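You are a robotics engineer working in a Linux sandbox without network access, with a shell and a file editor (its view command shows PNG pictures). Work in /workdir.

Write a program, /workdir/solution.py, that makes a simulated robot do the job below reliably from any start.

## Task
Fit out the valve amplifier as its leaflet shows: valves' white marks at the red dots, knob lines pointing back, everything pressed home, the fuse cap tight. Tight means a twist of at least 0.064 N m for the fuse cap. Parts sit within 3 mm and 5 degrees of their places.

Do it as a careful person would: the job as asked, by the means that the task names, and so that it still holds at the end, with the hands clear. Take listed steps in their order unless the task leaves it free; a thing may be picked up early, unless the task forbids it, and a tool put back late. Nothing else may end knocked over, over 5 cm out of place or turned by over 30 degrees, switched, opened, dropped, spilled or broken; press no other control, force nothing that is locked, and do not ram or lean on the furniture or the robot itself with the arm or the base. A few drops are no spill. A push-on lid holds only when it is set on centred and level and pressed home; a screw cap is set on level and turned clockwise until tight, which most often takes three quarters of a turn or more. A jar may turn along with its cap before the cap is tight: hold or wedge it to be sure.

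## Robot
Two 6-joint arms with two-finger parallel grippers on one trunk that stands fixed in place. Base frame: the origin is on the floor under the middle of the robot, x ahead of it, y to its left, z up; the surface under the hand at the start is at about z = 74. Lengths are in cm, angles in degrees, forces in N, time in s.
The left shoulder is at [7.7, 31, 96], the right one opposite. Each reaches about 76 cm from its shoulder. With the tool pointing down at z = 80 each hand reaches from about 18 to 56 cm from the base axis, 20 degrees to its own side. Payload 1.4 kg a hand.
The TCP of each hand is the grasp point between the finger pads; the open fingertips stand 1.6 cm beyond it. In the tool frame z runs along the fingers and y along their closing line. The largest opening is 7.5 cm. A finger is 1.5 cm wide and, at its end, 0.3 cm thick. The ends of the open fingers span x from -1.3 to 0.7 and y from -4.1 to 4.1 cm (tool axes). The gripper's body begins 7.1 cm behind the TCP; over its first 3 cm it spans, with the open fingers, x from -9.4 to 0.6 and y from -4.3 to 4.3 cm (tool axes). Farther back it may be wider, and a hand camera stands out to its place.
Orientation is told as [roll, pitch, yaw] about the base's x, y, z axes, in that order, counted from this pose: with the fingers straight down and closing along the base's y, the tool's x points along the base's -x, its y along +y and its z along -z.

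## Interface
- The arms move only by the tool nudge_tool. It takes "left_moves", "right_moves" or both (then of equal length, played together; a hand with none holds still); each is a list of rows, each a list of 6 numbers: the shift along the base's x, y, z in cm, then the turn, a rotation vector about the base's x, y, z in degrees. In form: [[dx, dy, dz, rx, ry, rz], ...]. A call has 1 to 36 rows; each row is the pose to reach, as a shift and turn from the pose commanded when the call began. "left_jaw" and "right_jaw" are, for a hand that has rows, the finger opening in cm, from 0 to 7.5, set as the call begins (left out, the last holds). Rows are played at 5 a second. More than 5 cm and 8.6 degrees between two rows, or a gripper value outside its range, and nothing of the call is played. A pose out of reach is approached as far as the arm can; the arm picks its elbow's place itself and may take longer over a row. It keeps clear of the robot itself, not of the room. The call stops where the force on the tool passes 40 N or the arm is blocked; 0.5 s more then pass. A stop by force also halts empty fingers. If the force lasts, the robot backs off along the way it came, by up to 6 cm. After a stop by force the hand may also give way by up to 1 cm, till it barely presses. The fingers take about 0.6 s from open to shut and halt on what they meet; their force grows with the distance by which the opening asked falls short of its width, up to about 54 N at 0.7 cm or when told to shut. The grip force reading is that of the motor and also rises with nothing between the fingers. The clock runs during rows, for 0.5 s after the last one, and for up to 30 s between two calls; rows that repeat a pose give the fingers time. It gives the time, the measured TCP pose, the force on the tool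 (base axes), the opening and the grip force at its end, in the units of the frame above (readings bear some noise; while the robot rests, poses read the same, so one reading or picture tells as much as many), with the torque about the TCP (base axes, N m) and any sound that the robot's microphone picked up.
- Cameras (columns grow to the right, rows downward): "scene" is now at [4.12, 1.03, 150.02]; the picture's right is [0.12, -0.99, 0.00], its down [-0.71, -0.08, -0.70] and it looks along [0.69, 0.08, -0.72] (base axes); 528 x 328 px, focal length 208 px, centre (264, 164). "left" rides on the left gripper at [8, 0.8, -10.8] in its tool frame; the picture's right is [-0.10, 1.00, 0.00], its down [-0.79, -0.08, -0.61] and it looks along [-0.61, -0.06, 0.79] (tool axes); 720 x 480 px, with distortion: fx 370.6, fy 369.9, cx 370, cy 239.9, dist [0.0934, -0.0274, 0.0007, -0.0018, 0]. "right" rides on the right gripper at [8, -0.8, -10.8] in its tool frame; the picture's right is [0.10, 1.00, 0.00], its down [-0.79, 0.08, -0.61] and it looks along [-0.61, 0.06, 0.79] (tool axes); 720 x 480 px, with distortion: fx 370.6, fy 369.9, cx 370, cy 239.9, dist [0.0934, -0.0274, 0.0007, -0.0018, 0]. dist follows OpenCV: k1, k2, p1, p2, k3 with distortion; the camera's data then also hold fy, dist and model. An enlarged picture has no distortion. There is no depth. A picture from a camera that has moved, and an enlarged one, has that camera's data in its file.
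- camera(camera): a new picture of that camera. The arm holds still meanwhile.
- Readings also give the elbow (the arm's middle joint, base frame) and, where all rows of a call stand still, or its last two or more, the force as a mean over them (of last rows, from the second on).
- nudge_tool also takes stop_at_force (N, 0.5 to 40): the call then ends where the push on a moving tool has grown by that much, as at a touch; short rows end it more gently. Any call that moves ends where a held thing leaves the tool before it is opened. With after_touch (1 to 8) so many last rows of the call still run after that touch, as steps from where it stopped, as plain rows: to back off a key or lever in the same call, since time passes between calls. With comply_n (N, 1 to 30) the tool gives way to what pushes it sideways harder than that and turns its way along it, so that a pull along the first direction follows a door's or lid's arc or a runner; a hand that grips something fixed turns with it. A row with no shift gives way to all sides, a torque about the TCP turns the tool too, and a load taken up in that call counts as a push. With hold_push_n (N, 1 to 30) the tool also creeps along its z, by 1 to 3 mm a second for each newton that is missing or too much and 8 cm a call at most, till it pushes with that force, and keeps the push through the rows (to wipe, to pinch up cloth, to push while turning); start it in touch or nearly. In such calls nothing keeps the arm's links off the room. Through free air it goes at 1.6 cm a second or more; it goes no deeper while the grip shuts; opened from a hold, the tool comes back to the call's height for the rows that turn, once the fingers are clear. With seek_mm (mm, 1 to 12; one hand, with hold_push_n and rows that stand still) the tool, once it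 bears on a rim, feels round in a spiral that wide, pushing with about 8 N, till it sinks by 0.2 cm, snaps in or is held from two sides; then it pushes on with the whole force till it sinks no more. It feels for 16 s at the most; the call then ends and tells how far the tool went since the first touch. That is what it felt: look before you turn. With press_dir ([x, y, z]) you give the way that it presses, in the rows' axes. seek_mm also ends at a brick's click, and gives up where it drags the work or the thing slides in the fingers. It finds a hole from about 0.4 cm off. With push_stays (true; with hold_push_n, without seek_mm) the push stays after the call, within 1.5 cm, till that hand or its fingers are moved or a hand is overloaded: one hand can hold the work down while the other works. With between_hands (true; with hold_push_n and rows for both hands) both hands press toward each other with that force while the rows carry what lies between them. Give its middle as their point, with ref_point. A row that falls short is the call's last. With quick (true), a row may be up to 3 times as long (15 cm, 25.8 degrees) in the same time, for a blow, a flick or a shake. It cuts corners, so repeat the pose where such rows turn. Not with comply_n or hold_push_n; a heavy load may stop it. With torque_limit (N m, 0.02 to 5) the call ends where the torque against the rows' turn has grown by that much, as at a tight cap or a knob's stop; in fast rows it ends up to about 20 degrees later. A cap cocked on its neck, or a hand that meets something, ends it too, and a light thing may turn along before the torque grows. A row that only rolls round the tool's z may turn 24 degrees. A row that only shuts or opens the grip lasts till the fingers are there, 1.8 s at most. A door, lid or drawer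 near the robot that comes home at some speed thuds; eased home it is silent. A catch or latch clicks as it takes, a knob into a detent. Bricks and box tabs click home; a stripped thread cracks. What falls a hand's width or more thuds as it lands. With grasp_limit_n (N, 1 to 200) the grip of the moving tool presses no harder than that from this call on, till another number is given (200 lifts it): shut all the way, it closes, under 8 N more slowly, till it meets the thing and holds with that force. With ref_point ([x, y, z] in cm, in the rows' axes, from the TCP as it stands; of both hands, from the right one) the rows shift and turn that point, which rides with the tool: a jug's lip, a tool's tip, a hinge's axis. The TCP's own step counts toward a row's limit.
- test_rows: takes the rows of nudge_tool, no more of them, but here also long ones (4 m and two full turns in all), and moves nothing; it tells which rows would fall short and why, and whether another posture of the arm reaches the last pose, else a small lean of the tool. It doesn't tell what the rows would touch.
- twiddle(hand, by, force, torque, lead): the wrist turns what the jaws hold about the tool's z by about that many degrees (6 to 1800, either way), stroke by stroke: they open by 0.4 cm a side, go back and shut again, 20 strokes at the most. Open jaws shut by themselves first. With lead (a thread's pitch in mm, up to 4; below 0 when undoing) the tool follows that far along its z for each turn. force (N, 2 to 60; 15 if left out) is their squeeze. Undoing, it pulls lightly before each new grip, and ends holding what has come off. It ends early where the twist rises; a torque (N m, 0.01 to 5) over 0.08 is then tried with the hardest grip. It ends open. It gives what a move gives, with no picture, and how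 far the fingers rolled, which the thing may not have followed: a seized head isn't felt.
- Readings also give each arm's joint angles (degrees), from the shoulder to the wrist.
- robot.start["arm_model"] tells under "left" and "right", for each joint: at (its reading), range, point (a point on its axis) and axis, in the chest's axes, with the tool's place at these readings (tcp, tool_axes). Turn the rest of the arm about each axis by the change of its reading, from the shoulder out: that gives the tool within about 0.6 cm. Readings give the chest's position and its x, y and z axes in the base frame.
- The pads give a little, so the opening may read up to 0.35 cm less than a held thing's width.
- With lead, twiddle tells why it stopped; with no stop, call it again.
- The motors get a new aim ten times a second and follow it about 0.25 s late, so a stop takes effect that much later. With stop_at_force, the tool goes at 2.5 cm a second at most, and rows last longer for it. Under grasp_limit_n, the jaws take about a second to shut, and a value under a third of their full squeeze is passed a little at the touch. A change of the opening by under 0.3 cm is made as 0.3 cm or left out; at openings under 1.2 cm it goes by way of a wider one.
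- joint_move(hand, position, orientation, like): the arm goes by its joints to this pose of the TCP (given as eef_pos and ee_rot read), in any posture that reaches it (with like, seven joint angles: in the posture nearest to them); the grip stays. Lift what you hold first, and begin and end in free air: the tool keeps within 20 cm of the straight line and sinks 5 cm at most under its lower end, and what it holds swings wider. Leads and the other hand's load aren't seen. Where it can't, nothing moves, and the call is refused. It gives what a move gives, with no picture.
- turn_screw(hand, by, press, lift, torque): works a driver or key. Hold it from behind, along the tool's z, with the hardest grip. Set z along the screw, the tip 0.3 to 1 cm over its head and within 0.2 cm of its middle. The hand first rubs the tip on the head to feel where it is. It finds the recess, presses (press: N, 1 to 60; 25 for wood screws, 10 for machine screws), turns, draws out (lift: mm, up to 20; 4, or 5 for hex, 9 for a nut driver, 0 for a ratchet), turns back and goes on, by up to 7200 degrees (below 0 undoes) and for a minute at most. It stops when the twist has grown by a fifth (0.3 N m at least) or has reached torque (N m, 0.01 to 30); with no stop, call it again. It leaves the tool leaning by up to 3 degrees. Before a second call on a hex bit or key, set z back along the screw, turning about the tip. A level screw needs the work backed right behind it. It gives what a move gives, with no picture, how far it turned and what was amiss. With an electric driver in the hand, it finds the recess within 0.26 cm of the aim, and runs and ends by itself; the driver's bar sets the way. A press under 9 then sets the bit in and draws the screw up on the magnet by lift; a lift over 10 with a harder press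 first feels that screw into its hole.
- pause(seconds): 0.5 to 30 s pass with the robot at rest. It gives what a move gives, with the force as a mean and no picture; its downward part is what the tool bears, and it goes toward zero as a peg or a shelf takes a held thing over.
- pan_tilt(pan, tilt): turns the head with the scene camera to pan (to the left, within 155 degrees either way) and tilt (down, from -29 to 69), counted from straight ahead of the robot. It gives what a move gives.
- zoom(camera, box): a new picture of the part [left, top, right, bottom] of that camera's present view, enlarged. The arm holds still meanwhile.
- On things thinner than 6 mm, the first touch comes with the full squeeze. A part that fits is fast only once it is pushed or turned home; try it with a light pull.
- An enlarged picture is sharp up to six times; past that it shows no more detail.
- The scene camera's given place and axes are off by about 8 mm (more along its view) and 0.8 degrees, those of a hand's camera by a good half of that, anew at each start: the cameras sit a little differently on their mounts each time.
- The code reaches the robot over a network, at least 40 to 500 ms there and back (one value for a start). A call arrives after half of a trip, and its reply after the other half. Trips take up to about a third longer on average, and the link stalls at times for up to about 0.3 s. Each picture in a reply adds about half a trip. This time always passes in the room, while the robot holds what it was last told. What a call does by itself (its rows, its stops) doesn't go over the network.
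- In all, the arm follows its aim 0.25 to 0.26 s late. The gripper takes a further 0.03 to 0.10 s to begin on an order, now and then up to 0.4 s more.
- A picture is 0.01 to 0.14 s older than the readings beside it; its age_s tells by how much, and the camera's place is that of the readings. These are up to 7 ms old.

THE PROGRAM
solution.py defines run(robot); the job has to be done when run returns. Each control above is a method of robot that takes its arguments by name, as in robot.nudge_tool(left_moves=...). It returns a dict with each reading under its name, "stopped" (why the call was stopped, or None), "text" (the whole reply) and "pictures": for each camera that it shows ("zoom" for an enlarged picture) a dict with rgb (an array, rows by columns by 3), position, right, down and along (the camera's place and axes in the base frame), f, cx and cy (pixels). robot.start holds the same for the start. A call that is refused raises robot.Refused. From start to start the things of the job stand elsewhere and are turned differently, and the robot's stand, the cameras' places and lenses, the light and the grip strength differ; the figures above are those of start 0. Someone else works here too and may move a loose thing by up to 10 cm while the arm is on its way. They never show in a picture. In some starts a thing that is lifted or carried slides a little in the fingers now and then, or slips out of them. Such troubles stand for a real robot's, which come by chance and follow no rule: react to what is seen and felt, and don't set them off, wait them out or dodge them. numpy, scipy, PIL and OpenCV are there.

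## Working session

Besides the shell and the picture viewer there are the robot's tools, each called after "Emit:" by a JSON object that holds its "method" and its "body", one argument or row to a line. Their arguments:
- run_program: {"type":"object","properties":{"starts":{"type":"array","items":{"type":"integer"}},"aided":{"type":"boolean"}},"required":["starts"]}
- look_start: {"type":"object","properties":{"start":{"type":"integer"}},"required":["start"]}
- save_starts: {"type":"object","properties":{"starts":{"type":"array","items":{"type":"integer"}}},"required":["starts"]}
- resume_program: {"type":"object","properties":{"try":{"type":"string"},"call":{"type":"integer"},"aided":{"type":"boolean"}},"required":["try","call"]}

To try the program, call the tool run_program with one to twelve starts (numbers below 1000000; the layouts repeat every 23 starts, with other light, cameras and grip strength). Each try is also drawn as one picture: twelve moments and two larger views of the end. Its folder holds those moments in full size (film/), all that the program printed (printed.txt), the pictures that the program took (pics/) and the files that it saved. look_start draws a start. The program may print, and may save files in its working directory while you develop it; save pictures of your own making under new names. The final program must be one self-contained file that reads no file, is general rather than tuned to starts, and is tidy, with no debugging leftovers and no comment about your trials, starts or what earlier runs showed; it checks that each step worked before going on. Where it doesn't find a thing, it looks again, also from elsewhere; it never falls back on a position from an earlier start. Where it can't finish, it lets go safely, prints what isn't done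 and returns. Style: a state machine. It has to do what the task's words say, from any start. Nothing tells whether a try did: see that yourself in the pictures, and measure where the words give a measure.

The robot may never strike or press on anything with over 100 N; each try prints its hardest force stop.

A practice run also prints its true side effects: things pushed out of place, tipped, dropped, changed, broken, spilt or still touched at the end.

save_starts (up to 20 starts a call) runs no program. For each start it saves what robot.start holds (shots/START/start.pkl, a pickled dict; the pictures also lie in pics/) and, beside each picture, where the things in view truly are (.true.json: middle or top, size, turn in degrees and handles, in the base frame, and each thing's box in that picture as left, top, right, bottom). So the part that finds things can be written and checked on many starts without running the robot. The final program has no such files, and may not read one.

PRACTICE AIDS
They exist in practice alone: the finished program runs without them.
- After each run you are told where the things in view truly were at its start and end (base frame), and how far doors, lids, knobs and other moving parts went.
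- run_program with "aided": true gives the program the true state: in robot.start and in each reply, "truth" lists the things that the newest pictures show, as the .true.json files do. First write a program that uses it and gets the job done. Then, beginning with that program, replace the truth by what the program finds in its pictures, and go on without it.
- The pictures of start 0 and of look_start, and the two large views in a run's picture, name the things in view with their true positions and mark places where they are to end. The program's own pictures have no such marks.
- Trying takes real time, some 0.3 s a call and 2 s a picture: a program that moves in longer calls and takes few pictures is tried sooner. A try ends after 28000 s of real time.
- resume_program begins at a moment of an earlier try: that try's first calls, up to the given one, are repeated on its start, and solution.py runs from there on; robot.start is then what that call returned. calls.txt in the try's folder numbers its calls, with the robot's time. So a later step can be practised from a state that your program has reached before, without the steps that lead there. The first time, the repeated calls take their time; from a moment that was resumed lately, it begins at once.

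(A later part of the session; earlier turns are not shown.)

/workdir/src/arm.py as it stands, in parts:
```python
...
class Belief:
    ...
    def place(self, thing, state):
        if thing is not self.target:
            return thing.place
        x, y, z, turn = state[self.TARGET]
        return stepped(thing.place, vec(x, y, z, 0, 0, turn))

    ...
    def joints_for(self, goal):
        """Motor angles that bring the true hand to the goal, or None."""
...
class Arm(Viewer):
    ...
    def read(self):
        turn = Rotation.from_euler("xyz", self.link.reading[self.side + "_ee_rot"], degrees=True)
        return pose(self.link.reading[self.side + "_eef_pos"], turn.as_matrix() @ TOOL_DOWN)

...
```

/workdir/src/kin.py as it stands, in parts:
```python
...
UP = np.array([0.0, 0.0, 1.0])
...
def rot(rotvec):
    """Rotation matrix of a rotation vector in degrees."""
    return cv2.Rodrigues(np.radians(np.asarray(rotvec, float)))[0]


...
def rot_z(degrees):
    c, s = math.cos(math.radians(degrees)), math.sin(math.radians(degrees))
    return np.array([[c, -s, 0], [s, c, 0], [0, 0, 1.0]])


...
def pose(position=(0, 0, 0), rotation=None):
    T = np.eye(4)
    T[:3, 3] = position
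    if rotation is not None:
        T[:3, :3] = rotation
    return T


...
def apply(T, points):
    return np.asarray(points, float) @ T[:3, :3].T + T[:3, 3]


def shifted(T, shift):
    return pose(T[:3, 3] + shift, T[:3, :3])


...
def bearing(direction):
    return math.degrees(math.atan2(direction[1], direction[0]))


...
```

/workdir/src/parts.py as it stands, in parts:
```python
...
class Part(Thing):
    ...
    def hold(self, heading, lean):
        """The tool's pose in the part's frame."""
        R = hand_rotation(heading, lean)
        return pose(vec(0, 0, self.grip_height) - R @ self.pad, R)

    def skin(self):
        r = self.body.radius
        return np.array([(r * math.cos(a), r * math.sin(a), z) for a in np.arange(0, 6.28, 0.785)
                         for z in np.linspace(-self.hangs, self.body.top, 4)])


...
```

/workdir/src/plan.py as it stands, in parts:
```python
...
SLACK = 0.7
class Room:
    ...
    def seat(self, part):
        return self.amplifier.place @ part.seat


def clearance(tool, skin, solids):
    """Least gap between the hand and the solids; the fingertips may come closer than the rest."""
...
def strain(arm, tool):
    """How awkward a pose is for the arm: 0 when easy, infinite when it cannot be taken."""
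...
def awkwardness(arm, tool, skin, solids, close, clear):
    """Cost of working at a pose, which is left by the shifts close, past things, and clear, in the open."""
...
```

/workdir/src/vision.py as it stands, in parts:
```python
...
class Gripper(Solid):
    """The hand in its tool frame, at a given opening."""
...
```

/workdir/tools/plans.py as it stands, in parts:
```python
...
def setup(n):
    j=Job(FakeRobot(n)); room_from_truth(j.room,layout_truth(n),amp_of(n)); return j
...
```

```bash
cd /workdir && cat src/vision.py exp/dbg.py exp/aid.py exp/f1.py exp/r.py exp/u.py exp/v1.py
```

```text
# ------------------------------------------------------------------ solids

class Solid:
    """A shape between the corners low and high, which tells how far points lie outside it."""
    low = high = None

    def corners(self):
        return np.array(list(itertools.product(*zip(self.low, self.high))))


class Lathe(Solid):
    """A solid of revolution about z, given by (radius, height) corners from the bottom up."""

    def __init__(self, profile):
        self.r, self.z = np.array(profile, float).T
        self.radius, self.bottom, self.top = self.r.max(), self.z[0], self.z[-1]
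        self.low, self.high = vec(-self.radius, -self.radius, self.bottom), vec(self.radius, self.radius, self.top)

    def radius_at(self, z):
        return np.interp(z, self.z + np.arange(len(self.z)) * 1e-6, self.r)

    def distance(self, points):
        out = np.hypot(points[..., 0], points[..., 1]) - self.radius_at(points[..., 2])
        beyond = np.maximum(self.bottom - points[..., 2], points[..., 2] - self.top)
        return np.where((out > 0) & (beyond > 0), np.hypot(out, beyond), np.maximum(out, beyond))


class Box(Solid):
    def __init__(self, low, high):
        self.low, self.high = vec(*low), vec(*high)
        self.middle, self.half = (self.high + self.low) / 2, (self.high - self.low) / 2

    def distance(self, points):
        d = np.abs(points - self.middle) - self.half
        return np.linalg.norm(np.maximum(d, 0), axis=-1) + np.minimum(d.max(axis=-1), 0)

    def grid(self, step, height):
        x, y = np.meshgrid(*(np.arange(self.low[k], self.high[k], step) for k in (0, 1)))
        return np.c_[x.ravel(), y.ravel(), np.full(x.size, height)]


class Gripper(Solid):
    """The hand in its tool frame, at a given opening."""
    Z = vec(-6.0, -5.2, -4.6, -3.6, -2.8, -1.6, -0.5, 1.6)
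    BACK = vec(-9.7, -9.6, -7.5, -5.6, -4.7, -3.5, -2.6, -0.8)
    THICK = vec(2.6, 2.6, 2.6, 1.9, 1.5, 1.05, 0.7, 0.3)
    FRONT = 0.55

    def __init__(self, opening):
        self.gap = opening / 2
        wide = max(5.5, self.gap + 2.6)
        self.rack = Box((-9.7, -wide, -8.5), (0.7, wide, -5.8))
        self.low, self.high = self.rack.low, vec(0.7, wide, self.Z[-1])

    def distance(self, points):
        x, y, z = points[..., 0], np.abs(points[..., 1]) - self.gap, points[..., 2]
        finger = np.maximum.reduce([x - self.FRONT, 0.75 * (np.interp(z, self.Z, self.BACK) - x), -y,
                                    y - np.interp(z, self.Z, self.THICK), z - self.Z[-1], self.Z[0] - z])
        return np.minimum(finger, self.rack.distance(points))

    def skin(self):
        """Points on the hand's surface: the fingers first, then rack, motor and camera."""
        fingers = []
        for z in np.linspace(self.Z[-1], self.Z[0], 12):
            back, thick = np.interp(z, self.Z, self.BACK), np.interp(z, self.Z, self.THICK)
            for x in np.linspace(back, self.FRONT, 2 + int((self.FRONT - back) / 1.5)):
                fingers += [(x, side * (self.gap + t), z) for side in (-1, 1) for t in (0, thick)]
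        wide = self.rack.half[1]
        body = [(x, y, z) for x in np.linspace(-9.7, 0.7, 7) for y in np.linspace(-wide, wide, 7)
                for z in (-5.8, -8.5)]
        body += [(-4.4 + 3.2 * math.cos(a), 3.2 * math.sin(a), z) for z in (-11, -13, -15, -17, -19, -21)
                 for a in np.arange(0, 6.28, 0.785)]
        body += [(x, 0, -11.5) for x in (0.5, 2, 3.5, 5, 6.5)]
        body += [(8.5 + 1.7 * math.cos(a), y, -11.8 + 1.7 * math.sin(a)) for y in (-2, 0, 2)
                 for a in np.arange(0, 6.28, 1.57)]
        return np.array(fingers), np.array(body)


def hidden(points, eye, solids):
    """Which points are screened from the eye by solids, each as (shape, pose, margin)."""
    screened = np.zeros(len(points), bool)
    for shape, place, margin in solids:
        back = inverse(place)
        start = apply(back, points)
        way = apply(back, eye) - start + 1e-9
        length = np.linalg.norm(way, axis=1)
        way /= length[:, None]
        first, last = (shape.low - margin - start) / way, (shape.high + margin - start) / way
        near = np.maximum(np.minimum(first, last).max(axis=1), 0.1)
        far = np.minimum(np.maximum(first, last).min(axis=1), length)
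        hit = (near < far) & ~screened
        if hit.any():
            steps = np.linspace(near[hit], far[hit], int(np.clip((far - near)[hit].max() / 0.13, 4, 70)), axis=1)
            screened[hit] = (shape.distance(start[hit, None] + way[hit, None] * steps[..., None]) < margin).any(axis=1)
    return screened


# ---------------------------------------------------------------- pictures

class View:
    """A picture with its lens; points are given in the camera's own frame."""

    def __init__(self, picture):
        self.rgb = np.asarray(picture["rgb"], np.float32)
        self.size = vec(self.rgb.shape[1], self.rgb.shape[0])
        self.focal = vec(picture["f"], picture.get("fy") or picture["f"])
        self.centre = vec(picture["cx"], picture["cy"]) - 0.5
        self.dist = np.array(picture.get("dist") if picture.get("dist") is not None else [0] * 5, float)
        u, _, vt = np.linalg.svd(np.array([picture["right"], picture["down"], picture["along"]], float).T)
        self.pose = pose(picture["position"], u @ vt)

    def project(self, points):
        depth = np.maximum(points[..., 2], 0.5)
        x, y = points[..., 0] / depth, points[..., 1] / depth
        if self.dist.any():
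            k1, k2, p1, p2, k3 = self.dist
            r = np.minimum(x * x + y * y, 2.0)
            gain = 1 + r * (k1 + r * (k2 + r * k3))
            x, y = (x * gain + 2 * p1 * x * y + p2 * (r + 2 * x * x),
                    y * gain + 2 * p2 * x * y + p1 * (r + 2 * y * y))
        return np.stack([x, y], axis=-1) * self.focal + self.centre

    def rays(self, pixels):
        flat = ((np.asarray(pixels, float) - self.centre) / self.focal).reshape(-1, 1, 2)
        flat = cv2.undistortPoints(flat, np.eye(3), self.dist).reshape(-1, 2)
        return unit(np.c_[flat, np.ones(len(flat))])

    def contains(self, pixels, border=3):
        return ((pixels > border) & (pixels < self.size - 1 - border)).all(axis=-1)

    def sample(self, pixels, image=None):
        """Colours (or values of another image of this size) at the pixels."""
        image = self.rgb if image is None else image
        flat = np.asarray(pixels, np.float32).reshape(-1, 2)
        padded = np.resize(flat, (-(-len(flat) // 1024), 1024, 2))
        values = cv2.remap(image, padded, None, cv2.INTER_LINEAR, borderMode=cv2.BORDER_REPLICATE)
        return values.reshape((-1,) + image.shape[2:])[:len(flat)].reshape(pixels.shape[:-1] + image.shape[2:])


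# ------------------------------------------------- fitting models to pictures

class Marks:
    """Points of a model: on edges (with their tangents) or the middles of small dark spots."""

    def __init__(self, points=(), tangents=(), spot=0.0):
        self.points = np.array(points, float).reshape(-1, 3)
        self.tangents = np.broadcast_to(np.array(tangents, float).reshape(-1, 3), self.points.shape)
        self.spot = np.broadcast_to(np.array(spot, float), len(self.points))

    def __add__(self, other):
        return Marks(np.r_[self.points, other.points], np.r_[self.tangents, other.tangents],
                     np.r_[self.spot, other.spot])

    def __getitem__(self, keep):
        return Marks(self.points[keep], self.tangents[keep], self.spot[keep])

    def __len__(self):
        return len(self.points)

    def moved(self, T):
        return Marks(apply(T, self.points), self.tangents @ T[:3, :3].T, self.spot)


def line_marks(start, end, spacing):
    start, end = vec(*start), vec(*end)
    count = max(1, int(np.linalg.norm(end - start) / spacing))
    return Marks(start + (end - start) * (np.arange(count)[:, None] + 0.5) / count, unit(end - start))


def ring_marks(radius, height, spacing):
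    angle = np.linspace(0, 2 * np.pi, max(12, int(2 * np.pi * radius / spacing)), endpoint=False)
    c, s = np.cos(angle), np.sin(angle)
    return Marks(np.c_[radius * c, radius * s, 0 * c + height], np.c_[-s, c, 0 * c])


def flank_marks(lower, upper, eye, spacing):
    """The two outline edges of the cone between two (radius, height) corners."""
    (r1, z1), (r2, z2) = lower, upper
    cosine = (r1 + (r2 - r1) / (z2 - z1) * (eye[2] - z1)) / max(math.hypot(eye[0], eye[1]), 1e-6)
    marks = Marks()
    if abs(cosine) < 0.97:
        for side in (-1, 1):
            a = math.atan2(eye[1], eye[0]) + side * math.acos(cosine)
            c, s = math.cos(a), math.sin(a)
            marks += line_marks((r1 * c, r1 * s, z1), (r2 * c, r2 * s, z2), spacing)
    return marks


def dome_marks(radius, base, top, eye):
    """The outline of a dome, half an ellipsoid, that rises from the height base to top."""
    size, centre = vec(radius, radius, top - base), vec(0, 0, base)
    toward = (eye - centre) / size
    far = toward @ toward
    side = unit(np.cross(UP, toward))
    up, angle = unit(np.cross(toward, side)), np.linspace(0.1, np.pi - 0.1, 24)[:, None]
    points = toward / far + math.sqrt(max(1 - 1 / far, 0)) * (np.cos(angle) * side + np.sin(angle) * up)
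    return Marks(centre + size * points, unit(size * (np.cos(angle) * up - np.sin(angle) * side)))


def normals_of(view, T, marks):
    """Pixels of the marks, their normals in the picture and the pixels to a cm there."""
    inside = apply(T, marks.points)
    pixels = view.project(inside)
    along = unit(view.project(apply(T, marks.points + 0.01 * marks.tangents)) - pixels + 1e-9)
    return pixels, along[:, ::-1] * (1, -1), view.focal[0] / inside[:, 2]


def find_edges(view, T, marks, reach):
    """For each mark the nearest strong edge across it: pixel, normal and weight."""
    pixels, normals, scale = normals_of(view, T, marks)
    span = max(1.5, reach * float(np.median(scale)))
    step = max(0.5, span / 12)
    half = int(span / step) + 6
    across = np.arange(-half, half + 1) * step
    aside = np.linspace(-1, 1, 5) * float(np.clip(0.04 * np.median(scale), 1.2, 4))
    grid = (pixels[:, None, None] + normals[:, None, None] * across[:, None, None]
            + (normals[:, ::-1] * (1, -1))[:, None, None] * aside[:, None])
    profile = view.sample(grid).mean(axis=2)
    blur = max(0.9 / step, 1.0)
    slope = np.linalg.norm(ndimage.gaussian_filter1d(profile, blur, axis=1, order=1), axis=-1) * blur
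    level = ndimage.gaussian_filter1d(profile.mean(axis=-1), 2 * blur, axis=1)
    strength = slope / (0.012 * level + 0.7)
    peak = (slope >= np.roll(slope, 1, 1)) & (slope > np.roll(slope, -1, 1)) & (np.abs(across) <= span)
    merit = peak * strength / (strength + 4) * np.exp(-(across / span) ** 2)
    row, best = np.arange(len(pixels)), np.clip(merit.argmax(axis=1), 1, len(across) - 2)
    a, b, c = (slope[row, best + k] for k in (-1, 0, 1))
    offset = across[best] + step * np.clip(0.5 * (a - c) / np.minimum(a - 2 * b + c, -1e-6), -1, 1)
    weight = np.clip((strength[row, best] - 1.0) / 2.5, 0, 1) * peak[row, best]
    return pixels + normals * offset[:, None], normals, weight


def find_spots(view, T, marks, reach):
    """For each mark the middle of the nearest dark spot in its level plane: pixel and weight."""
    found, weight = np.zeros((len(marks), 2)), np.zeros(len(marks))
    for size in np.unique(marks.spot):
        which = marks.spot == size
        step = size / 3
        half = int((reach + 2.5 * size) / step)
        axis = np.arange(-half, half + 1) * step
        grid = np.stack(np.meshgrid(axis, axis, [0.0], indexing="ij"), axis=-1)[:, :, 0]
        shade = view.sample(view.project(apply(T, marks.points[which, None, None] + grid)))[..., 1]
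        wide = ndimage.gaussian_filter(shade, (0, 4.5, 4.5), mode="nearest")
        dark = 1 - ndimage.gaussian_filter(shade, (0, 2, 2), mode="nearest") / (wide + 1)
        far = np.linalg.norm(grid, axis=-1)
        peak = (dark == ndimage.maximum_filter(dark, (1, 3, 3))) & (far <= reach + step)
        merit = peak * np.clip(dark, 0, 0.1) * np.exp(-(far / (reach + step)) ** 2)
        row = np.arange(which.sum())
        i, j = np.clip(np.unravel_index(merit.reshape(len(row), -1).argmax(axis=1), far.shape), 1, 2 * half - 1)
        middle = dark[row, i, j]
        point, roundness = marks.points[which] + grid[i, j], []
        for k, (a, c) in enumerate(((dark[row, i - 1, j], dark[row, i + 1, j]),
                                    (dark[row, i, j - 1], dark[row, i, j + 1]))):
            curve = np.minimum(a - 2 * middle + c, -1e-6)
            point[:, k] += step * np.clip(0.5 * (a - c) / curve, -1, 1)
            roundness.append(-curve)
        found[which] = view.project(apply(T, point))
        weight[which] = (np.clip((middle - 0.015) / 0.03, 0, 1) * peak[row, i, j]
                         * (np.minimum(*roundness) > 0.15 * np.maximum(*roundness)))
    return found, weight


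class Fit:
    """A model's pose in the camera's frame, the share of its marks that were met, and its covariance."""

    def __init__(self, T, support, count, covariance):
        self.T, self.support, self.count, self.covariance = T, support, count, covariance
        self.merit = support * math.sqrt(count)


def variances(*sigmas):
    return np.diag(np.square(sigmas))


def nudged(T, step):
    return T @ pose(step[:3], rot(step[3:]))


def own_step(T, start):
    """The step, in the model's own axes, that leads from start to T."""
    d = inverse(start) @ T
    return np.r_[d[:3, 3], rotvec(d[:3, :3])]


def pixel_slopes(view, T, points):
    base = view.project(apply(T, points))
    return base, np.stack([(view.project(apply(nudged(T, e * 0.01), points)) - base) / 0.01 for e in np.eye(6)], -1)


def visible_marks(view, T, marks):
    inside = apply(T, marks.points)
    return marks[view.contains(view.project(inside)) & (inside[:, 2] > 2)]


def refine(view, marks_for, T, prior, spread, reaches):
    """Move the model onto the picture's edges and spots, searching ever less far."""
    stiffness = np.linalg.inv(spread)
    support, total, normal = 0.0, 0, stiffness
    for reach in reaches:
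        marks, pairs = visible_marks(view, T, marks_for(T)), []
        edges, spots = marks[marks.spot == 0], marks[marks.spot > 0]
        total = len(edges) + 4 * len(spots)
        if total < 8:
            return Fit(T, 0.0, total, spread)
        if len(edges):
            pairs.append((edges.points, *find_edges(view, T, edges, reach), 1.0))
        if len(spots):
            found, weight = find_spots(view, T, spots, reach)
            pairs += [(spots.points, found, np.tile(axis, (len(spots), 1)), weight, 2.0) for axis in np.eye(2)]
        for _ in range(3):
            normal, pull, support = stiffness.copy(), -stiffness @ own_step(T, prior), 0.0
            for points, found, across, weight, worth in pairs:
                pixels, slopes = pixel_slopes(view, T, points)
                miss = ((found - pixels) * across).sum(axis=1)
                J = np.einsum("nk,nkp->np", across, slopes)
                noise = np.maximum(0.35 * reach * view.focal[0] / apply(T, points)[:, 2], 0.6)
                agree = weight / (1 + (miss / noise) ** 2) ** 2
                w = worth * agree / noise ** 2 / 2
                normal += J.T @ (J * w[:, None])
                pull += J.T @ (w * miss)
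                support += worth * (np.minimum(2 * weight, 1) * (np.abs(miss) < 1.5 * noise)).sum()
            T = nudged(T, np.linalg.solve(normal, pull))
    return Fit(T, support / total, total, np.linalg.inv(normal))


def evidence_maps(view, blur):
    """Blurred maps of edge direction (three tensor parts) and of small dark spots."""
    smooth = cv2.GaussianBlur(view.rgb, (0, 0), max(0.8, blur / 4))
    gain = max(0.9, blur / 4) / (0.012 * smooth.mean(axis=2) + 0.7) / 8
    gx, gy = (cv2.Sobel(smooth, cv2.CV_32F, *order) * gain[..., None] for order in ((1, 0), (0, 1)))
    tensor = np.stack([(gx * gx).sum(2), (gx * gy).sum(2), (gy * gy).sum(2)], axis=-1)
    tensor /= (tensor[..., 0] + tensor[..., 2] + 9)[..., None]
    green = cv2.GaussianBlur(view.rgb[..., 1], (0, 0), 0.7)
    size = 2 * int(2.5 * blur) + 3
    ground = cv2.morphologyEx(green, cv2.MORPH_CLOSE, np.ones((size, size), np.uint8))
    dark = np.clip(4 * (1 - green / (ground + 1)) - 0.4, 0, 1) * (ground > 0.7 * np.percentile(green, 80))
    dark = cv2.dilate(dark.astype(np.float32), np.ones((int(blur) | 1,) * 2, np.uint8))
    return cv2.GaussianBlur(np.dstack([tensor, dark]).astype(np.float32), (0, 0), 0.7 * blur)


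def search(view, marks, T, shifts, variants, grain, keep):
    """The best few poses among the variants of T, each shifted by each of the shifts (model axes)."""
    marks = visible_marks(view, T, marks)
    if len(marks) < 6:
        return [T]
    marks = marks[(marks.spot > 0) | (np.arange(len(marks)) % (1 + len(marks) // 220) == 0)]
    maps = evidence_maps(view, max(1.0, grain * view.focal[0] / np.median(apply(T, marks.points)[:, 2])))
    scores = []
    for variant in variants:
        base, slopes = pixel_slopes(view, variant, marks.points)
        nx, ny = normals_of(view, variant, marks)[1].T
        pixels = base + np.einsum("nkp,sp->snk", slopes[..., :3], shifts)
        m = view.sample(pixels, maps)
        edge = m[..., 0] * (nx * nx - 0.5 * ny * ny) + 3 * m[..., 1] * nx * ny + m[..., 2] * (ny * ny - 0.5 * nx * nx)
        scores.append((np.where(marks.spot > 0, 3 * m[..., 3], edge) * view.contains(pixels)).sum(axis=1))
    scores = np.array(scores)
    best, score, chosen = scores.argmax(axis=0), scores.max(axis=0), []
    for _ in range(keep):
        k = int(score.argmax())
        chosen.append(variants[best[k]] @ pose(shifts[k]))
        score[np.linalg.norm(shifts - shifts[k], axis=1) < 3 * grain] = -np.inf
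    return chosen


def disc(radius, step, first=(1, 0, 0), second=(0, 1, 0)):
    """A grid of shifts over a disc in the plane of two directions."""
    axis = np.arange(-int(radius / step), int(radius / step) + 1) * step
    a, b = (g.ravel() for g in np.meshgrid(axis, axis))
    return (np.outer(a, first) + np.outer(b, second))[np.hypot(a, b) <= radius]
import pickle, time, traceback, copy, base64
np.set_printoptions(precision=2,suppress=True,linewidth=220)
LOGF=open('log.txt','w'); KEEPF=open('keep.pkl','wb'); JOB=[None]; LAST={}
def log(*a): print(*a,file=LOGF,flush=True)
def keep(**k): pickle.dump(k,KEEPF); KEEPF.flush()
def ncall(): return JOB[0].link.robot._n-1+globals().get('OFFSET',0)
def truth_of(part):
    j=JOB[0]; c=[t for t in j.link.reading.get('truth') or [] if part is not None and t['name']==TRUE_NAME.get(part.name,part.name)]
    at=(j.arm.tool@j.arm.held)[:3,3] if j.arm is not None and j.arm.held is not None and part is j.part else part.place[:3,3] if part is not None and part.place is not None else 0
    return min(c,key=lambda t:np.linalg.norm(vec(*t['centre'])-at)) if c else None
def tstr(t): return '' if t is None else 'T%s/%g/%g'%(tuple(t['centre']),t['yaw']+90,t['tilt'])
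def snapshot(j):
    robot=j.link.robot; reading=j.link.reading; j.link.robot=j.link.reading=None; rgb=[a.lens.rgb for a in j.arms+[j.head]]
    for a in j.arms+[j.head]: a.lens.rgb=None
    b=freeze(j)
    j.link.robot,j.link.reading=robot,reading
    for a,r in zip(j.arms+[j.head],rgb): a.lens.rgb=r
    return b
class _P(pickle.Pickler):
    def persistent_id(s,o): return o.__name__ if isinstance(o,type) and globals().get(o.__name__) is o and o.__module__ not in ('builtins','collections') and not o.__module__.startswith(('numpy','scipy')) else None
class _U(pickle.Unpickler):
    def persistent_load(s,n): return globals()[n]
def freeze(o):
    import io; f=io.BytesIO(); _P(f,4).dump(o); return f.getvalue()
def thaw(b):
    import io; return _U(io.BytesIO(b)).load()
_call=Link.call
def call(s,name,**k):
    r=_call(s,name,**k); j=JOB[0]; a=j.arm if j else None
    extra=[l for l in r['text'].split('\n') if l.startswith('heard')]
    if a is not None and (j.verbose or extra or r['stopped']):
        rows=k.get(a.side+'_moves'); cmd=stepped(a.command,np.array(rows[-1])) if rows else a.command; qc=a.kinematics.solve(cmd)
        where='off=%s'%j.offset()[[0,1,2,3,4,5]] if a.held is not None else 'p=%s'%a.tool[:3,3]
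        log(f"   #{ncall()} {name[:5]}{len(rows or [])} t={r['time']:.0f} {where} tr={None if qc is None else qc-a.joints} Fz={a.force[2]:.0f} Mz={r[a.side+'_torque'][2]} o={a.opening}/{r[a.side+'_finger_force']}",tstr(truth_of(j.part)),r['stopped'] or '',*extra)
    return r
Link.call=call
_vinit=View.__init__
def vinit(s,p): _vinit(s,p); s.n=ncall() if JOB[0] else -1
View.__init__=vinit
def _wrap(f,kind):
    def g(arm,view,thing,room,*a,**k):
        views=[view]
        j=JOB[0]; before=arm.tool; held=arm.held; place=thing.place; t=time.process_time(); snap=snapshot(j)
        fit=f(arm,view,thing,room,*a,**k)
        keep(kind=kind,name=thing.name,ns=[v.n for v in views],side=arm.side,job=snap,reading={k:v for k,v in j.link.reading.items() if k not in('pictures',)},T=fit.T,support=fit.support,count=fit.count)
        more=''
        if kind=='held': more='dheld=%s'%own_step(arm.held,held)
        elif thing is not room.amplifier: more='at=%s %.0f d=%s %s'%(thing.place[:3,3],rotvec(thing.place[:3,:3])[2],difference(thing.place,place)[[0,1,2,5]],tstr(truth_of(thing)))
        if fit.count>8 or thing is not room.amplifier: log(f'  #{views[-1].n} {kind} {thing.name} {fit.support:.2f}/{fit.count} dtool={difference(arm.tool,before)}',more,'off=%s'%j.offset() if arm.held is not None else '','%.1fs'%(time.process_time()-t))
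        return fit
    return g
sight=_wrap(sight,'sight'); sight_held=_wrap(sight_held,'held')
_hul=Job.height_under_load
def hul(j,f):
    snap=snapshot(j); h=_hul(j,f); keep(kind='load',name='amplifier',n=ncall(),job=snap,h=h); log(f'  #{ncall()} height {h:.2f} read {j.offset()[2]:.2f} at {f} N',tstr(truth_of(j.part))); return h
Job.height_under_load=hul
def drive(j,state,until=None):
    JOB[0]=j
    try:
        while state is not None:
            p=j.plan
            log(f"[{ncall()}] {state.__name__} {j.part and j.part.name} t={j.link.reading['time']:.0f} cpu={time.process_time():.0f}",(p.arm.side,p.lean,p.pick_heading,p.seat_heading,round(float(p.cost),1)) if state.__name__=='reach' else '')
            keep(kind='state',name=state.__name__,part=j.part and j.part.name,n=ncall(),job=snapshot(j))
            if until and until(j,state): return state
            state=state()
    except Exception: log(traceback.format_exc()); print(traceback.format_exc()[-600:])
def resumed(robot,blob):
    j=thaw(base64.b64decode(blob)); j.link.robot,j.link.reading,j.link.sounds=robot,robot.start,[]; JOB[0]=j; return j
Job.verbose=True

SEEN={}
def note_truth(r):
    for t in r.get('truth') or []:
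        if JOB[0] and JOB[0].part is None: SEEN[(t['name'],tuple(t['centre']))]=t
_pic=Viewer.picture
def pic(s):
    r=s.link.robot.camera(camera=s.name); note_truth(r); return View(r['pictures'][s.name])
Viewer.picture=pic
_oinit=Outlook.__init__
def oinit(s,viewer,view,room):
    _oinit(s,viewer,view,room); keep(kind='outlook',name=viewer.name,n=view.n,job=snapshot(JOB[0]),reading={k:v for k,v in JOB[0].link.reading.items() if k!='pictures'}); log(f'  #{view.n} outlook {viewer.name} eye={s.eye}')
Outlook.__init__=oinit
_meas=Outlook.measure
def meas(s,thing,guess,view,doubt):
    t=time.process_time(); f=_meas(s,thing,guess,view,doubt)
    keep(kind='measure',name=thing.name,n=view.n,o=s.view.n,viewer=s.viewer.name,guess=guess,doubt=doubt,T=f.fit.T,support=f.fit.support,count=f.fit.count,place=f.place,likeness=f.likeness,job=snapshot(JOB[0]))
    log(f'  #{view.n} measure {thing.name} guess={guess[:2,3]} -> {f.place[:2,3]} {bearing(f.place[:3,0]):.0f}{"*" if f.turn_seen else ""} s={f.fit.support:.2f}/{f.fit.count} like={f.likeness:.2f} {time.process_time()-t:.1f}s')
    return f
Outlook.measure=meas
def compare(j):
    room=j.room; T=list(SEEN.values()); keep(kind='truth',truth=T)
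    a=[t for t in T if t['name']=='valve amplifier']
    if not a or room.amplifier.place is None: return
    A=pose((*a[0]['centre'][:2],74),rot_z(a[0]['yaw']+90))@pose((-.2,.1,0)); W=A@inverse(room.amplifier.place)
    log('CMP amp',own_step(room.amplifier.place,A)[[0,1,5]])
    for th in room.blocks+room.parts:
        c=[t for t in T if t['name']==TRUE_NAME.get(th.name,th.name)]
        if th.place is None: log('CMP',th.name,'MISSING',[t['centre'] for t in c]); continue
        P=W@th.place
        if not c: log('CMP',th.name,'no truth',P[:2,3]); continue
        t=min(c,key=lambda t:np.linalg.norm(P[:2,3]-t['centre'][:2]))
        log('CMP',th.name,P[:2,3]-t['centre'][:2],('%.0f%s'%(wrap(bearing(P[:3,0])-t['yaw']-90),'' if th.turn_seen or th.angular else '?')) if th.badge or th.angular else '')
TRUE_NAME={'rectifier':'red rectifier valve','output R':'black output valve','output L':'black output valve','driver':'small driver valve','shield':'valve shield','fuse':'glass fuse','fuse cap':'fuse cap','small knob':'small knob','large knob':'large knob'}
CENTRE={'rectifier':3.65,'output R':3.95,'output L':3.95,'driver':3.0,'shield':4.8,'fuse':1.6,'fuse cap':1.1,'small knob':.94,'large knob':.94}
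def true_pose(part,t): return pose(vec(*t['centre'])-UP*CENTRE[part.name],rot_z(t['yaw']+90))
def room_from_truth(room,things,amp=None):
    by=lambda n:[t for t in things if t['name']==n]
    flat=lambda t:pose((t['centre'][0],t['centre'][1],74),rot_z(t['yaw']+90))
    room.amplifier.place=(flat(by('valve amplifier')[0]) if by('valve amplifier') else amp)@pose((-.2,.1,0))
    for b in room.blocks:
        if by(b.name): b.place=flat(by(b.name)[0])
    for p in room.parts:
        c=by(TRUE_NAME[p.name])
        if p.name=='fuse' and not c: c=[dict(t,centre=list(t['centre'][:2])+[76.0]) for t in by('fuse block')]
        if p.name.startswith('output'):
            c=sorted(c,key=lambda t:apply(inverse(room.amplifier.place),t['centre'])[0])[p.name=='output L':]
        if c: p.place=true_pose(p,c[0]); p.place[2,3]=74+p.stands
def amp_of(n):
    n%=23
    return pose((36.8,39.6,74),rot_z(45)) if n in (10,13,18) else pose((39.6,-36.8,74),rot_z(-45)) if n in (11,14,21) else pose((54,2,74))
def run(robot):
    j=Job(robot); JOB[0]=j
    for a in j.arms: log(calibrate_mount(a,a.lens),a.mount[:3,3])
    pan=robot.start['head pan, tilt'][0]
    room_from_truth(j.room,robot.start['truth'],amp_of(10 if pan>22 else 11 if pan<-22 else 0))
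    for p in j.room.parts:
        if p.place is None: log('NOT SEEN',p.name); p.fitted=True
    fails={}
    while True:
        drive(j,j.choose)
        if j.part is None: break
        p=j.part; a=j.arm; fails[p.name]=fails.get(p.name,0)+1; log('FAIL',p.name); print('FAIL',p.name)
        if sum(fails.values())>3: break
        try:
            j.link.picture('scene'); a.picture()
            r=robot.camera(camera='scene'); j.link.reading=dict(j.link.reading,truth=r['truth']); t=truth_of(p); log('truth',t)
            if a.held is not None and a.opening>.3 and j.offset()[2]>.8: log('holding; end'); break
            a.grip(p.width+1.4); a.held=None; a.line(shifted(a.tool,UP*6))
            if t and t['tilt']<5 and fails[p.name]<2 and t['centre'][2]<80.1: p.place=true_pose(p,t); p.place[2,3]=74+p.stands
            else: p.fitted=True
        except Exception: log(traceback.format_exc()); break
def run(robot):
    j=resumed(robot,BLOB)
    fresh=parts_in_order()
    for p,f in zip(j.room.parts,fresh):
        keep_={k:getattr(p,k) for k in ('place','fitted')}; p.__dict__.clear(); p.__dict__.update(f.__dict__); p.__dict__.update(keep_)
    for p in j.room.parts:
        if p.fitted: p.place=j.room.seat(p)
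    drive(j,getattr(j,STATE),UNTIL)
UNTIL=None
def run(robot):
    j=Job(robot); JOB[0]=j; j.verbose=False; note_truth(robot.start)
    drive(j,j.prepare,lambda j,s:s.__name__=='choose')
    compare(j)
```

```bash
cd /workdir && cat tools/plans.py tools/lib.py tools/brief.sh tools/blob.py tools/fit.py tools/pics.py tools/meas.py; ls runs | tail -20
```

```text
exec(open('/workdir/tools/lib.py').read())
def layout_truth(n):
    T=all_truth(n)
    for r in glob.glob('runs/0[2-9]*_start*'):
        if int(r.split('start')[1])%23==n and int(r[5:8])>=28 and os.path.exists(r+'/keep.pkl'):
            T+=[t for k in kept(r) if k['kind']=='truth' for t in k['truth']]
    return list({(t['name'],tuple(t['centre'])):t for t in T}.values())
def setup(n):
    j=Job(FakeRobot(n)); room_from_truth(j.room,layout_truth(n),amp_of(n)); return j
if __name__=='__main__':
  if os.environ.get('X'): exec(os.environ['X'])
  for n in map(int,sys.argv[1:]):
    j=setup(n); out=[]; t=time.time()
    for p in j.room.parts:
        if p.place is None: out.append(p.name+' unknown')
        else:
            pl=plan_transfer(j.room,j.arms,p); out.append(p.name[:3]+(' NONE' if pl is None else ' %s%d/%d/%d c%.1f'%(pl.arm.side[0],pl.lean,pl.pick_heading,pl.seat_heading,pl.cost)))
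        p.place=j.room.seat(p); p.holder=j.room.amplifier
    print(n,' | '.join(out),'%.0fs'%(time.time()-t))
import sys,json,glob,pickle,os,time
os.chdir('/workdir')
for f in ('kin','vision','model','parts','arm','plan','see','find','job'): exec(compile(open('src/%s.py'%f).read(),'src/%s.py'%f,'exec'))
exec(open('exp/aid.py').read())
np.set_printoptions(precision=2,suppress=True,linewidth=200)
class FakeRobot:
    def __init__(s,n): s.start=pickle.load(open('shots/%d/start.pkl'%n,'rb'))
def all_truth(n):
    out={}
    for m in (n,n+23):
        for f in glob.glob('shots/%d/pics/*.true.json'%m):
            d=json.load(open(f))
            for t in (d if isinstance(d,list) else d.get('things',d)): out[(t['name'],tuple(t['centre']))]=t
    return list(out.values())
def load(f):
    f=f.replace('.png','')
    d=json.load(open(f+'.json')); d['rgb']=cv2.imread(f+'.png')[...,::-1].copy()
    return d
def show(name,im): cv2.imwrite('/workdir/view/'+name+'.png',np.ascontiguousarray(im[...,::-1]) if im.ndim==3 else im)
s_=open('tools/shape.py').read(); exec(s_[s_.index('def draw'):])
def kept(run):
    f=open(run+'/keep.pkl','rb'); out=[]
    while True:
        try: out.append(pickle.load(f))
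        except EOFError: break
    return out[0] if len(out)==1 and isinstance(out[0],list) else out
class _U(pickle.Unpickler):
    def persistent_load(s,n): return globals()[n]
def job_of(k):
    import io; j=_U(io.BytesIO(k['job'])).load(); j.link.reading=k.get('reading'); return j
def views_of(run,k):
    f=pic_files(run); return [View(load(f[n])) for n in k['ns']]
def view_of(run,k):
    return View(load(pic_files(run)[k['n']]))
OFF={'021':113}
def pic_files(run):
    calls=[int(l.split()[0])-OFF.get(run[5:8],0) for l in open(run+'/calls.txt') if l.split()[3] in ('camera','zoom')]
    fs=[f for f in sorted(glob.glob(run+'/pics/*.png'),key=lambda f:int(f.split('/')[-1].split('_')[0])) if '/000_' not in f]
    return dict(zip(calls[::-1],fs[::-1]))
def run_truth(run):
    out={}
    for k in kept(run):
        for t in k.get('truth') or []: out[(t['name'],tuple(t['centre']))]=t
    return list(out.values())
def find_run(s):
    a=s.split(':'); return sorted(glob.glob('runs/%s_start%s'%(a[0],a[1] if len(a)>1 else '*')))[0]
def fresh(j):
    for p,f in zip(j.room.parts,parts_in_order()):
        k={a:getattr(p,a) for a in ('place','fitted')}; p.__dict__.clear(); p.__dict__.update(f.__dict__); p.__dict__.update(k)
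    return j
#!/bin/bash
# brief.sh RUNDIR [pattern]
grep -E "height|^\[.*(approach|reach|press|lower|set_on|release)|FAIL|Trouble|heard|stopped|truth|NOT${2:+|$2}" $1/log.txt | sed -e 's/ tr=\[[^]]*\]//; s/stopped in row [0-9]* ([a-z]* hand): //; s/; the commanded pose is now the measured one//; s/ cpu=[0-9]*//' | cut -c1-150
exec(open('/workdir/tools/lib.py').read()); import base64
run=find_run(sys.argv[1])
k=[k for k in kept(run) if k['kind']=='state' and k['n']==int(sys.argv[2])][int(sys.argv[3]) if len(sys.argv)>3 else 0]
print(run,k['name'],k['part'],len(k['job'])); open('exp/blob.py','w').write('BLOB=%r\nSTATE=%r\nOFFSET=%d\n'%(base64.b64encode(k['job']).decode(),k['name'],k['n']+OFF.get(run[5:8],0)))
exec(open('/workdir/tools/lib.py').read())
# usage: fit.py run n... : draws the kept fits whose last picture is call n
run=find_run(sys.argv[1]); ims=[]; want=[int(a) for a in sys.argv[2:] if a.isdigit()]; names=[a for a in sys.argv[2:] if not a.isdigit()]
for k in kept(run):
    if 'ns' in k and (k['ns'][-1] in want or not want) and (not names or any(n in k['name'] for n in names)) and k['count']>0:
        j=job_of(k); arm=j.arms[k['side']=='right']; thing=[t for t in [j.room.amplifier]+j.room.parts+j.room.blocks if t.name==k['name']][0]
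        v=views_of(run,k)[-1]; m=marks_past(thing,k['T'],arm,j.room)(k['T'])
        im=draw(v,k['T'],visible_marks(v,k['T'],m),crop=45,size=(440,360)); cv2.putText(im,'%d %s %.2f'%(k['ns'][-1],k['name'],k['support']),(3,12),0,.45,(255,255,0),1); ims.append(im)
show('a',tile(ims[:16],min(len(ims),3 if len(ims)<10 else 4)))
exec(open('/workdir/tools/lib.py').read())
# usage: pics.py run:start n... [run:start n...] : montage of the pictures taken in these calls
ims=[]; W=int(os.environ.get('W',528))
for a in sys.argv[1:]:
    if ':' in a: run=find_run(a); F=pic_files(run); continue
    im=load(F[int(a)])['rgb']; im=(255*(im/255)**float(os.environ.get('G',.8))).astype(np.uint8); im=cv2.resize(im,(W,W*2//3),interpolation=cv2.INTER_AREA if im.shape[1]>W else cv2.INTER_CUBIC)
    cv2.putText(im,'%s %s'%(run[5:],a),(3,14),0,.5,(255,255,0),1); ims.append(im)
show('a',tile(ims,min(1600//W,len(ims))))
exec(open('/workdir/tools/lib.py').read())
# usage: meas.py run[:start] n... : draws the last measurement of each thing in these pictures
ims=[]
for a in sys.argv[1:]:
    if ':' in a: run=find_run(a); K=kept(run); F=pic_files(run); continue
    n=int(a); last={k['name']:k for k in K if k['kind']=='measure' and k['n']==n}; v=View(load(F[n])); im=(255*(v.rgb/255)**.75).astype(np.uint8); im=cv2.resize(im,None,fx=2,fy=2,interpolation=cv2.INTER_CUBIC); allp=[]
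    for k in last.values():
        j=job_of(k); th=[t for t in [j.room.amplifier]+j.room.parts+j.room.blocks if t.name==k['name']][0]
        T=k['T']@pose(rotation=rot_z(bearing(k['place'][:3,0])-bearing(((j.head.camera if k['viewer']=='scene' else k['guess']@inverse(k['T']))@k['T'])[:3,0]))) if k['viewer']=='scene' else k['T']
        m=th.marks(inverse(T)[:3,3],[]); P=v.project(apply(T,m.points))*2+.5; allp+=list(P)
        if 'raw' not in os.environ:
            for p in P[::3]: cv2.circle(im,tuple(np.round(p).astype(int)),0,(0,255,0),-1)
    allp=np.array(allp); lo=np.maximum(allp.min(0)-60,0).astype(int); hi=(allp.max(0)+60).astype(int); im=im[lo[1]:hi[1],lo[0]:hi[0]]
    s=min(520/im.shape[1],520/im.shape[0]); im=cv2.resize(im,None,fx=s,fy=s,interpolation=cv2.INTER_AREA); o=np.zeros((520,520,3),np.uint8); o[:im.shape[0],:im.shape[1]]=im[:520,:520]
    cv2.putText(o,'%s %d %s'%(run[5:],n,' '.join('%.2f'%k['support'] for k in last.values())),(3,14),0,.5,(255,255,0),1); ims.append(o)
show('a',tile(ims,min(3,len(ims))))
021_start0
022_start0
023_start0
024_start0
025_start0
026_start0
027_start1
027_start11
027_start13
027_start2
028_start10
028_start2
029_start11
029_start13
029_start14
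029_start18
029_start21
029_start22
029_start3
029_start6
```

```bash
cd /workdir && cat > /tmp/t2.py <<'EOF'
exec(open('/workdir/tools/plans.py').read().split("if __name__")[0])
for n,name in ((18,'large knob'),(10,'large knob'),(13,'large knob'),(21,'small knob'),(11,'small knob')):
    j=setup(n); part=[p for p in j.room.parts if p.name==name][0]
    for p in j.room.parts:
        if p is part: break
        p.place=j.room.seat(p)
    solids=j.room.solids(without=part); wide=np.concatenate(Gripper(part.width+2*SLACK).skin())
    arm=j.arms[n in (11,21)]; t=time.time(); out=[]
    for tilt in (0,-8,8,-16,16):
        res=[]
        for lean in range(-30,56,10):
            for h in range(-180,180,10):
                tool=part.place@part.hold(h,lean); c=apply(part.place,(0,0,part.grip_height)); ax=part.place[:3,:3]@rot_z(h)[:,0]
                tool=pose(c)@pose(rotation=rot(ax*tilt))@pose(-c)@tool
                back=-tool[:3,2]
                cost=awkwardness(arm,tool,wide,solids,(3*UP,3*back,5*back),(6*UP,))
                if cost<math.inf: res.append((round(cost,1),lean,h))
        print(n,name,'yaw %.0f'%bearing(part.place[:3,0]),'tilt',tilt,sorted(res)[:7],len(res))
    print(time.time()-t)
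EOF
python3 /tmp/t2.py
```

```text
18 large knob yaw 96 tilt 0 [] 0
18 large knob yaw 96 tilt -8 [(np.float64(7.5), -30, -160), (np.float64(14.1), -20, -160)] 2
18 large knob yaw 96 tilt 8 [] 0
18 large knob yaw 96 tilt -16 [(np.float64(6.6), -20, -180)] 1
18 large knob yaw 96 tilt 16 [(np.float64(13.4), -10, -120)] 1
9.019299268722534
10 large knob yaw 85 tilt 0 [(np.float64(3.5), -30, -120), (np.float64(5.5), -20, -120), (np.float64(7.6), -30, -130), (np.float64(7.9), -10, -110), (np.float64(9.6), -10, -100)] 5
10 large knob yaw 85 tilt -8 [(np.float64(3.8), -20, -120), (np.float64(3.9), -30, -130), (np.float64(12.2), -20, -130)] 3
10 large knob yaw 85 tilt 8 [(np.float64(1.1), -10, -100), (np.float64(1.4), -10, -90), (np.float64(1.8), -30, -120)] 3
10 large knob yaw 85 tilt -16 [(np.float64(4.5), -20, -130), (np.float64(5.0), -30, -130), (np.float64(5.9), -30, -140), (np.float64(8.8), -20, -140), (np.float64(10.1), -30, -150)] 5
10 large knob yaw 85 tilt 16 [(np.float64(3.2), -20, -110), (np.float64(5.2), -30, -120), (np.float64(5.4), -10, -90), (np.float64(5.5), -10, -100), (np.float64(9.6), -10, -80)] 5
8.133507251739502
13 large knob yaw 64 tilt 0 [(np.float64(0.3), -10, 30), (np.float64(0.3), -10, 40), (np.float64(0.3), -10, 50), (np.float64(0.4), -20, 20), (np.float64(0.4), -20, 30), (np.float64(0.4), -20, 40), (np.float64(0.4), -20, 50)] 32
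13 large knob yaw 64 tilt -8 [(np.float64(0.6), -10, -10), (np.float64(0.6), 0, 40), (np.float64(0.7), -10, 0), (np.float64(0.7), -10, 10), (np.float64(0.7), -10, 20), (np.float64(0.7), -10, 30), (np.float64(0.7), -10, 40)] 45
13 large knob yaw 64 tilt 8 [(np.float64(0.5), 0, 50), (np.float64(0.6), -10, 30), (np.float64(0.6), -10, 40), (np.float64(0.6), -10, 50), (np.float64(0.6), -10, 60), (np.float64(0.8), -20, 30), (np.float64(0.8), -20, 40)] 36
13 large knob yaw 64 tilt -16 [(np.float64(1.8), -10, -20), (np.float64(1.8), -10, -10), (np.float64(1.9), -10, 50), (np.float64(2.1), -20, -10), (np.float64(2.1), -20, 0), (np.float64(2.1), -20, 10), (np.float64(2.1), -20, 20)] 51
13 large knob yaw 64 tilt 16 [(np.float64(1.4), 0, 50), (np.float64(1.4), 0, 60), (np.float64(1.7), -10, 40), (np.float64(1.7), -10, 50), (np.float64(1.9), -10, 100), (np.float64(2.1), -20, 30), (np.float64(2.1), -20, 40)] 31
9.516620635986328
21 small knob yaw -41 tilt 0 [(np.float64(0.3), -20, -70), (np.float64(0.3), -20, -60), (np.float64(0.3), -20, -50), (np.float64(0.3), -20, -40), (np.float64(0.3), -20, -30), (np.float64(0.3), -20, -20), (np.float64(0.3), -20, -10)] 34
21 small knob yaw -41 tilt -8 [(np.float64(0.5), -10, -90), (np.float64(0.5), -10, -80), (np.float64(0.5), -10, -70), (np.float64(0.5), -10, -60), (np.float64(0.6), -20, -100), (np.float64(0.6), -20, -90), (np.float64(0.6), -20, -80)] 44
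21 small knob yaw -41 tilt 8 [(np.float64(0.5), -10, -10), (np.float64(0.6), -20, -70), (np.float64(0.6), -20, -60), (np.float64(0.6), -20, -50), (np.float64(0.6), -20, -40), (np.float64(0.6), -20, -30), (np.float64(0.6), -20, -20)] 35
21 small knob yaw -41 tilt -16 [(np.float64(1.0), 0, -90), (np.float64(1.0), 0, -80), (np.float64(1.2), -10, -120), (np.float64(1.2), -10, -110), (np.float64(1.2), -10, -100), (np.float64(1.2), -10, -90), (np.float64(1.2), -10, -80)] 57
21 small knob yaw -41 tilt 16 [(np.float64(1.2), -10, -20), (np.float64(1.2), -10, -10), (np.float64(1.2), -10, 0), (np.float64(1.2), -10, 10), (np.float64(1.2), -10, 20), (np.float64(1.4), -20, 30), (np.float64(1.4), -10, 30)] 56
8.727443933486938
11 small knob yaw -98 tilt 0 [(np.float64(0.2), 10, 10), (np.float64(0.2), 10, 20), (np.float64(0.2), 10, 30), (np.float64(0.2), 10, 40), (np.float64(0.2), 10, 50), (np.float64(0.2), 10, 60), (np.float64(0.2), 10, 70)] 115
11 small knob yaw -98 tilt -8 [(np.float64(0.4), 0, -40), (np.float64(0.4), 0, 20), (np.float64(0.4), 0, 30), (np.float64(0.4), 0, 40), (np.float64(0.4), 0, 50), (np.float64(0.4), 0, 60), (np.float64(0.4), 0, 70)] 104
11 small knob yaw -98 tilt 8 [(np.float64(0.3), 0, -20), (np.float64(0.3), 0, -10), (np.float64(0.3), 0, 0), (np.float64(0.4), 0, 10), (np.float64(0.4), 0, 20), (np.float64(0.4), 0, 30), (np.float64(0.4), 0, 40)] 118
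11 small knob yaw -98 tilt -16 [(np.float64(1.0), 0, 40), (np.float64(1.0), 0, 50), (np.float64(1.1), 0, -50), (np.float64(1.1), 0, -40), (np.float64(1.1), 0, 30), (np.float64(1.3), 0, -60), (np.float64(1.3), 0, -30)] 85
11 small knob yaw -98 tilt 16 [(np.float64(0.9), 0, -20), (np.float64(0.9), 0, -10), (np.float64(0.9), 0, 0), (np.float64(0.9), 0, 10), (np.float64(0.9), 0, 20), (np.float64(1.0), 0, 30), (np.float64(1.0), 0, 40)] 117
9.546908378601074
```

```bash
cd /workdir && cat > /tmp/t3.py <<'EOF'
exec(open('/workdir/tools/plans.py').read().split("if __name__")[0])
for n,name in ((18,'large knob'),):
    j=setup(n); part=[p for p in j.room.parts if p.name==name][0]
    if 'early' not in sys.argv:
      for p in j.room.parts:
        if p is part: break
        p.place=j.room.seat(p)
    solids=j.room.solids(without=part); wide=np.concatenate(Gripper(part.width+2*SLACK).skin())
    arm=j.arms[n in (11,21)]; t=time.time(); out=[]; print(arm.kinematics.limits.T, arm.kinematics.crank, arm.kinematics.foot)
    res=[]
    for tilt in range(-32,33,8):
        for lean in range(-50,56,10):
            for h in range(-180,180,10):
                tool=part.place@part.hold(h,lean); c=apply(part.place,(0,0,part.grip_height)); ax=part.place[:3,:3]@rot_z(h)[:,0]
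                tool=pose(c)@pose(rotation=rot(ax*tilt))@pose(-c)@tool
                s=strain(arm,tool)
                if s<math.inf:
                    g=clearance(tool,wide,solids)
                    if g>0.3: res.append((g,s,tilt,lean,h,[clearance(tool,wide,x) for x in ([],solids[-1:],solids[:-1])],arm.belief.joints_for(tool),clearance(shifted(tool,3*UP),wide,solids),clearance(shifted(tool,-3*tool[:3,2]),wide,solids)))
    for r in sorted(res,key=lambda r:-r[0])[:40]: print('gap %.2f strain %.1f tilt %d lean %d h %d'%r[:5],np.array(r[5]),r[6].round(),'up %.1f back %.1f'%r[7:])
EOF
python3 /tmp/t3.py
```

```text
[[-148.  -88.    2.  -88.    2. -118.]
 [ 173.  118.  175.   88.  178.  118.]] 13.758224990969651 [ 6. 30. 96.]
```

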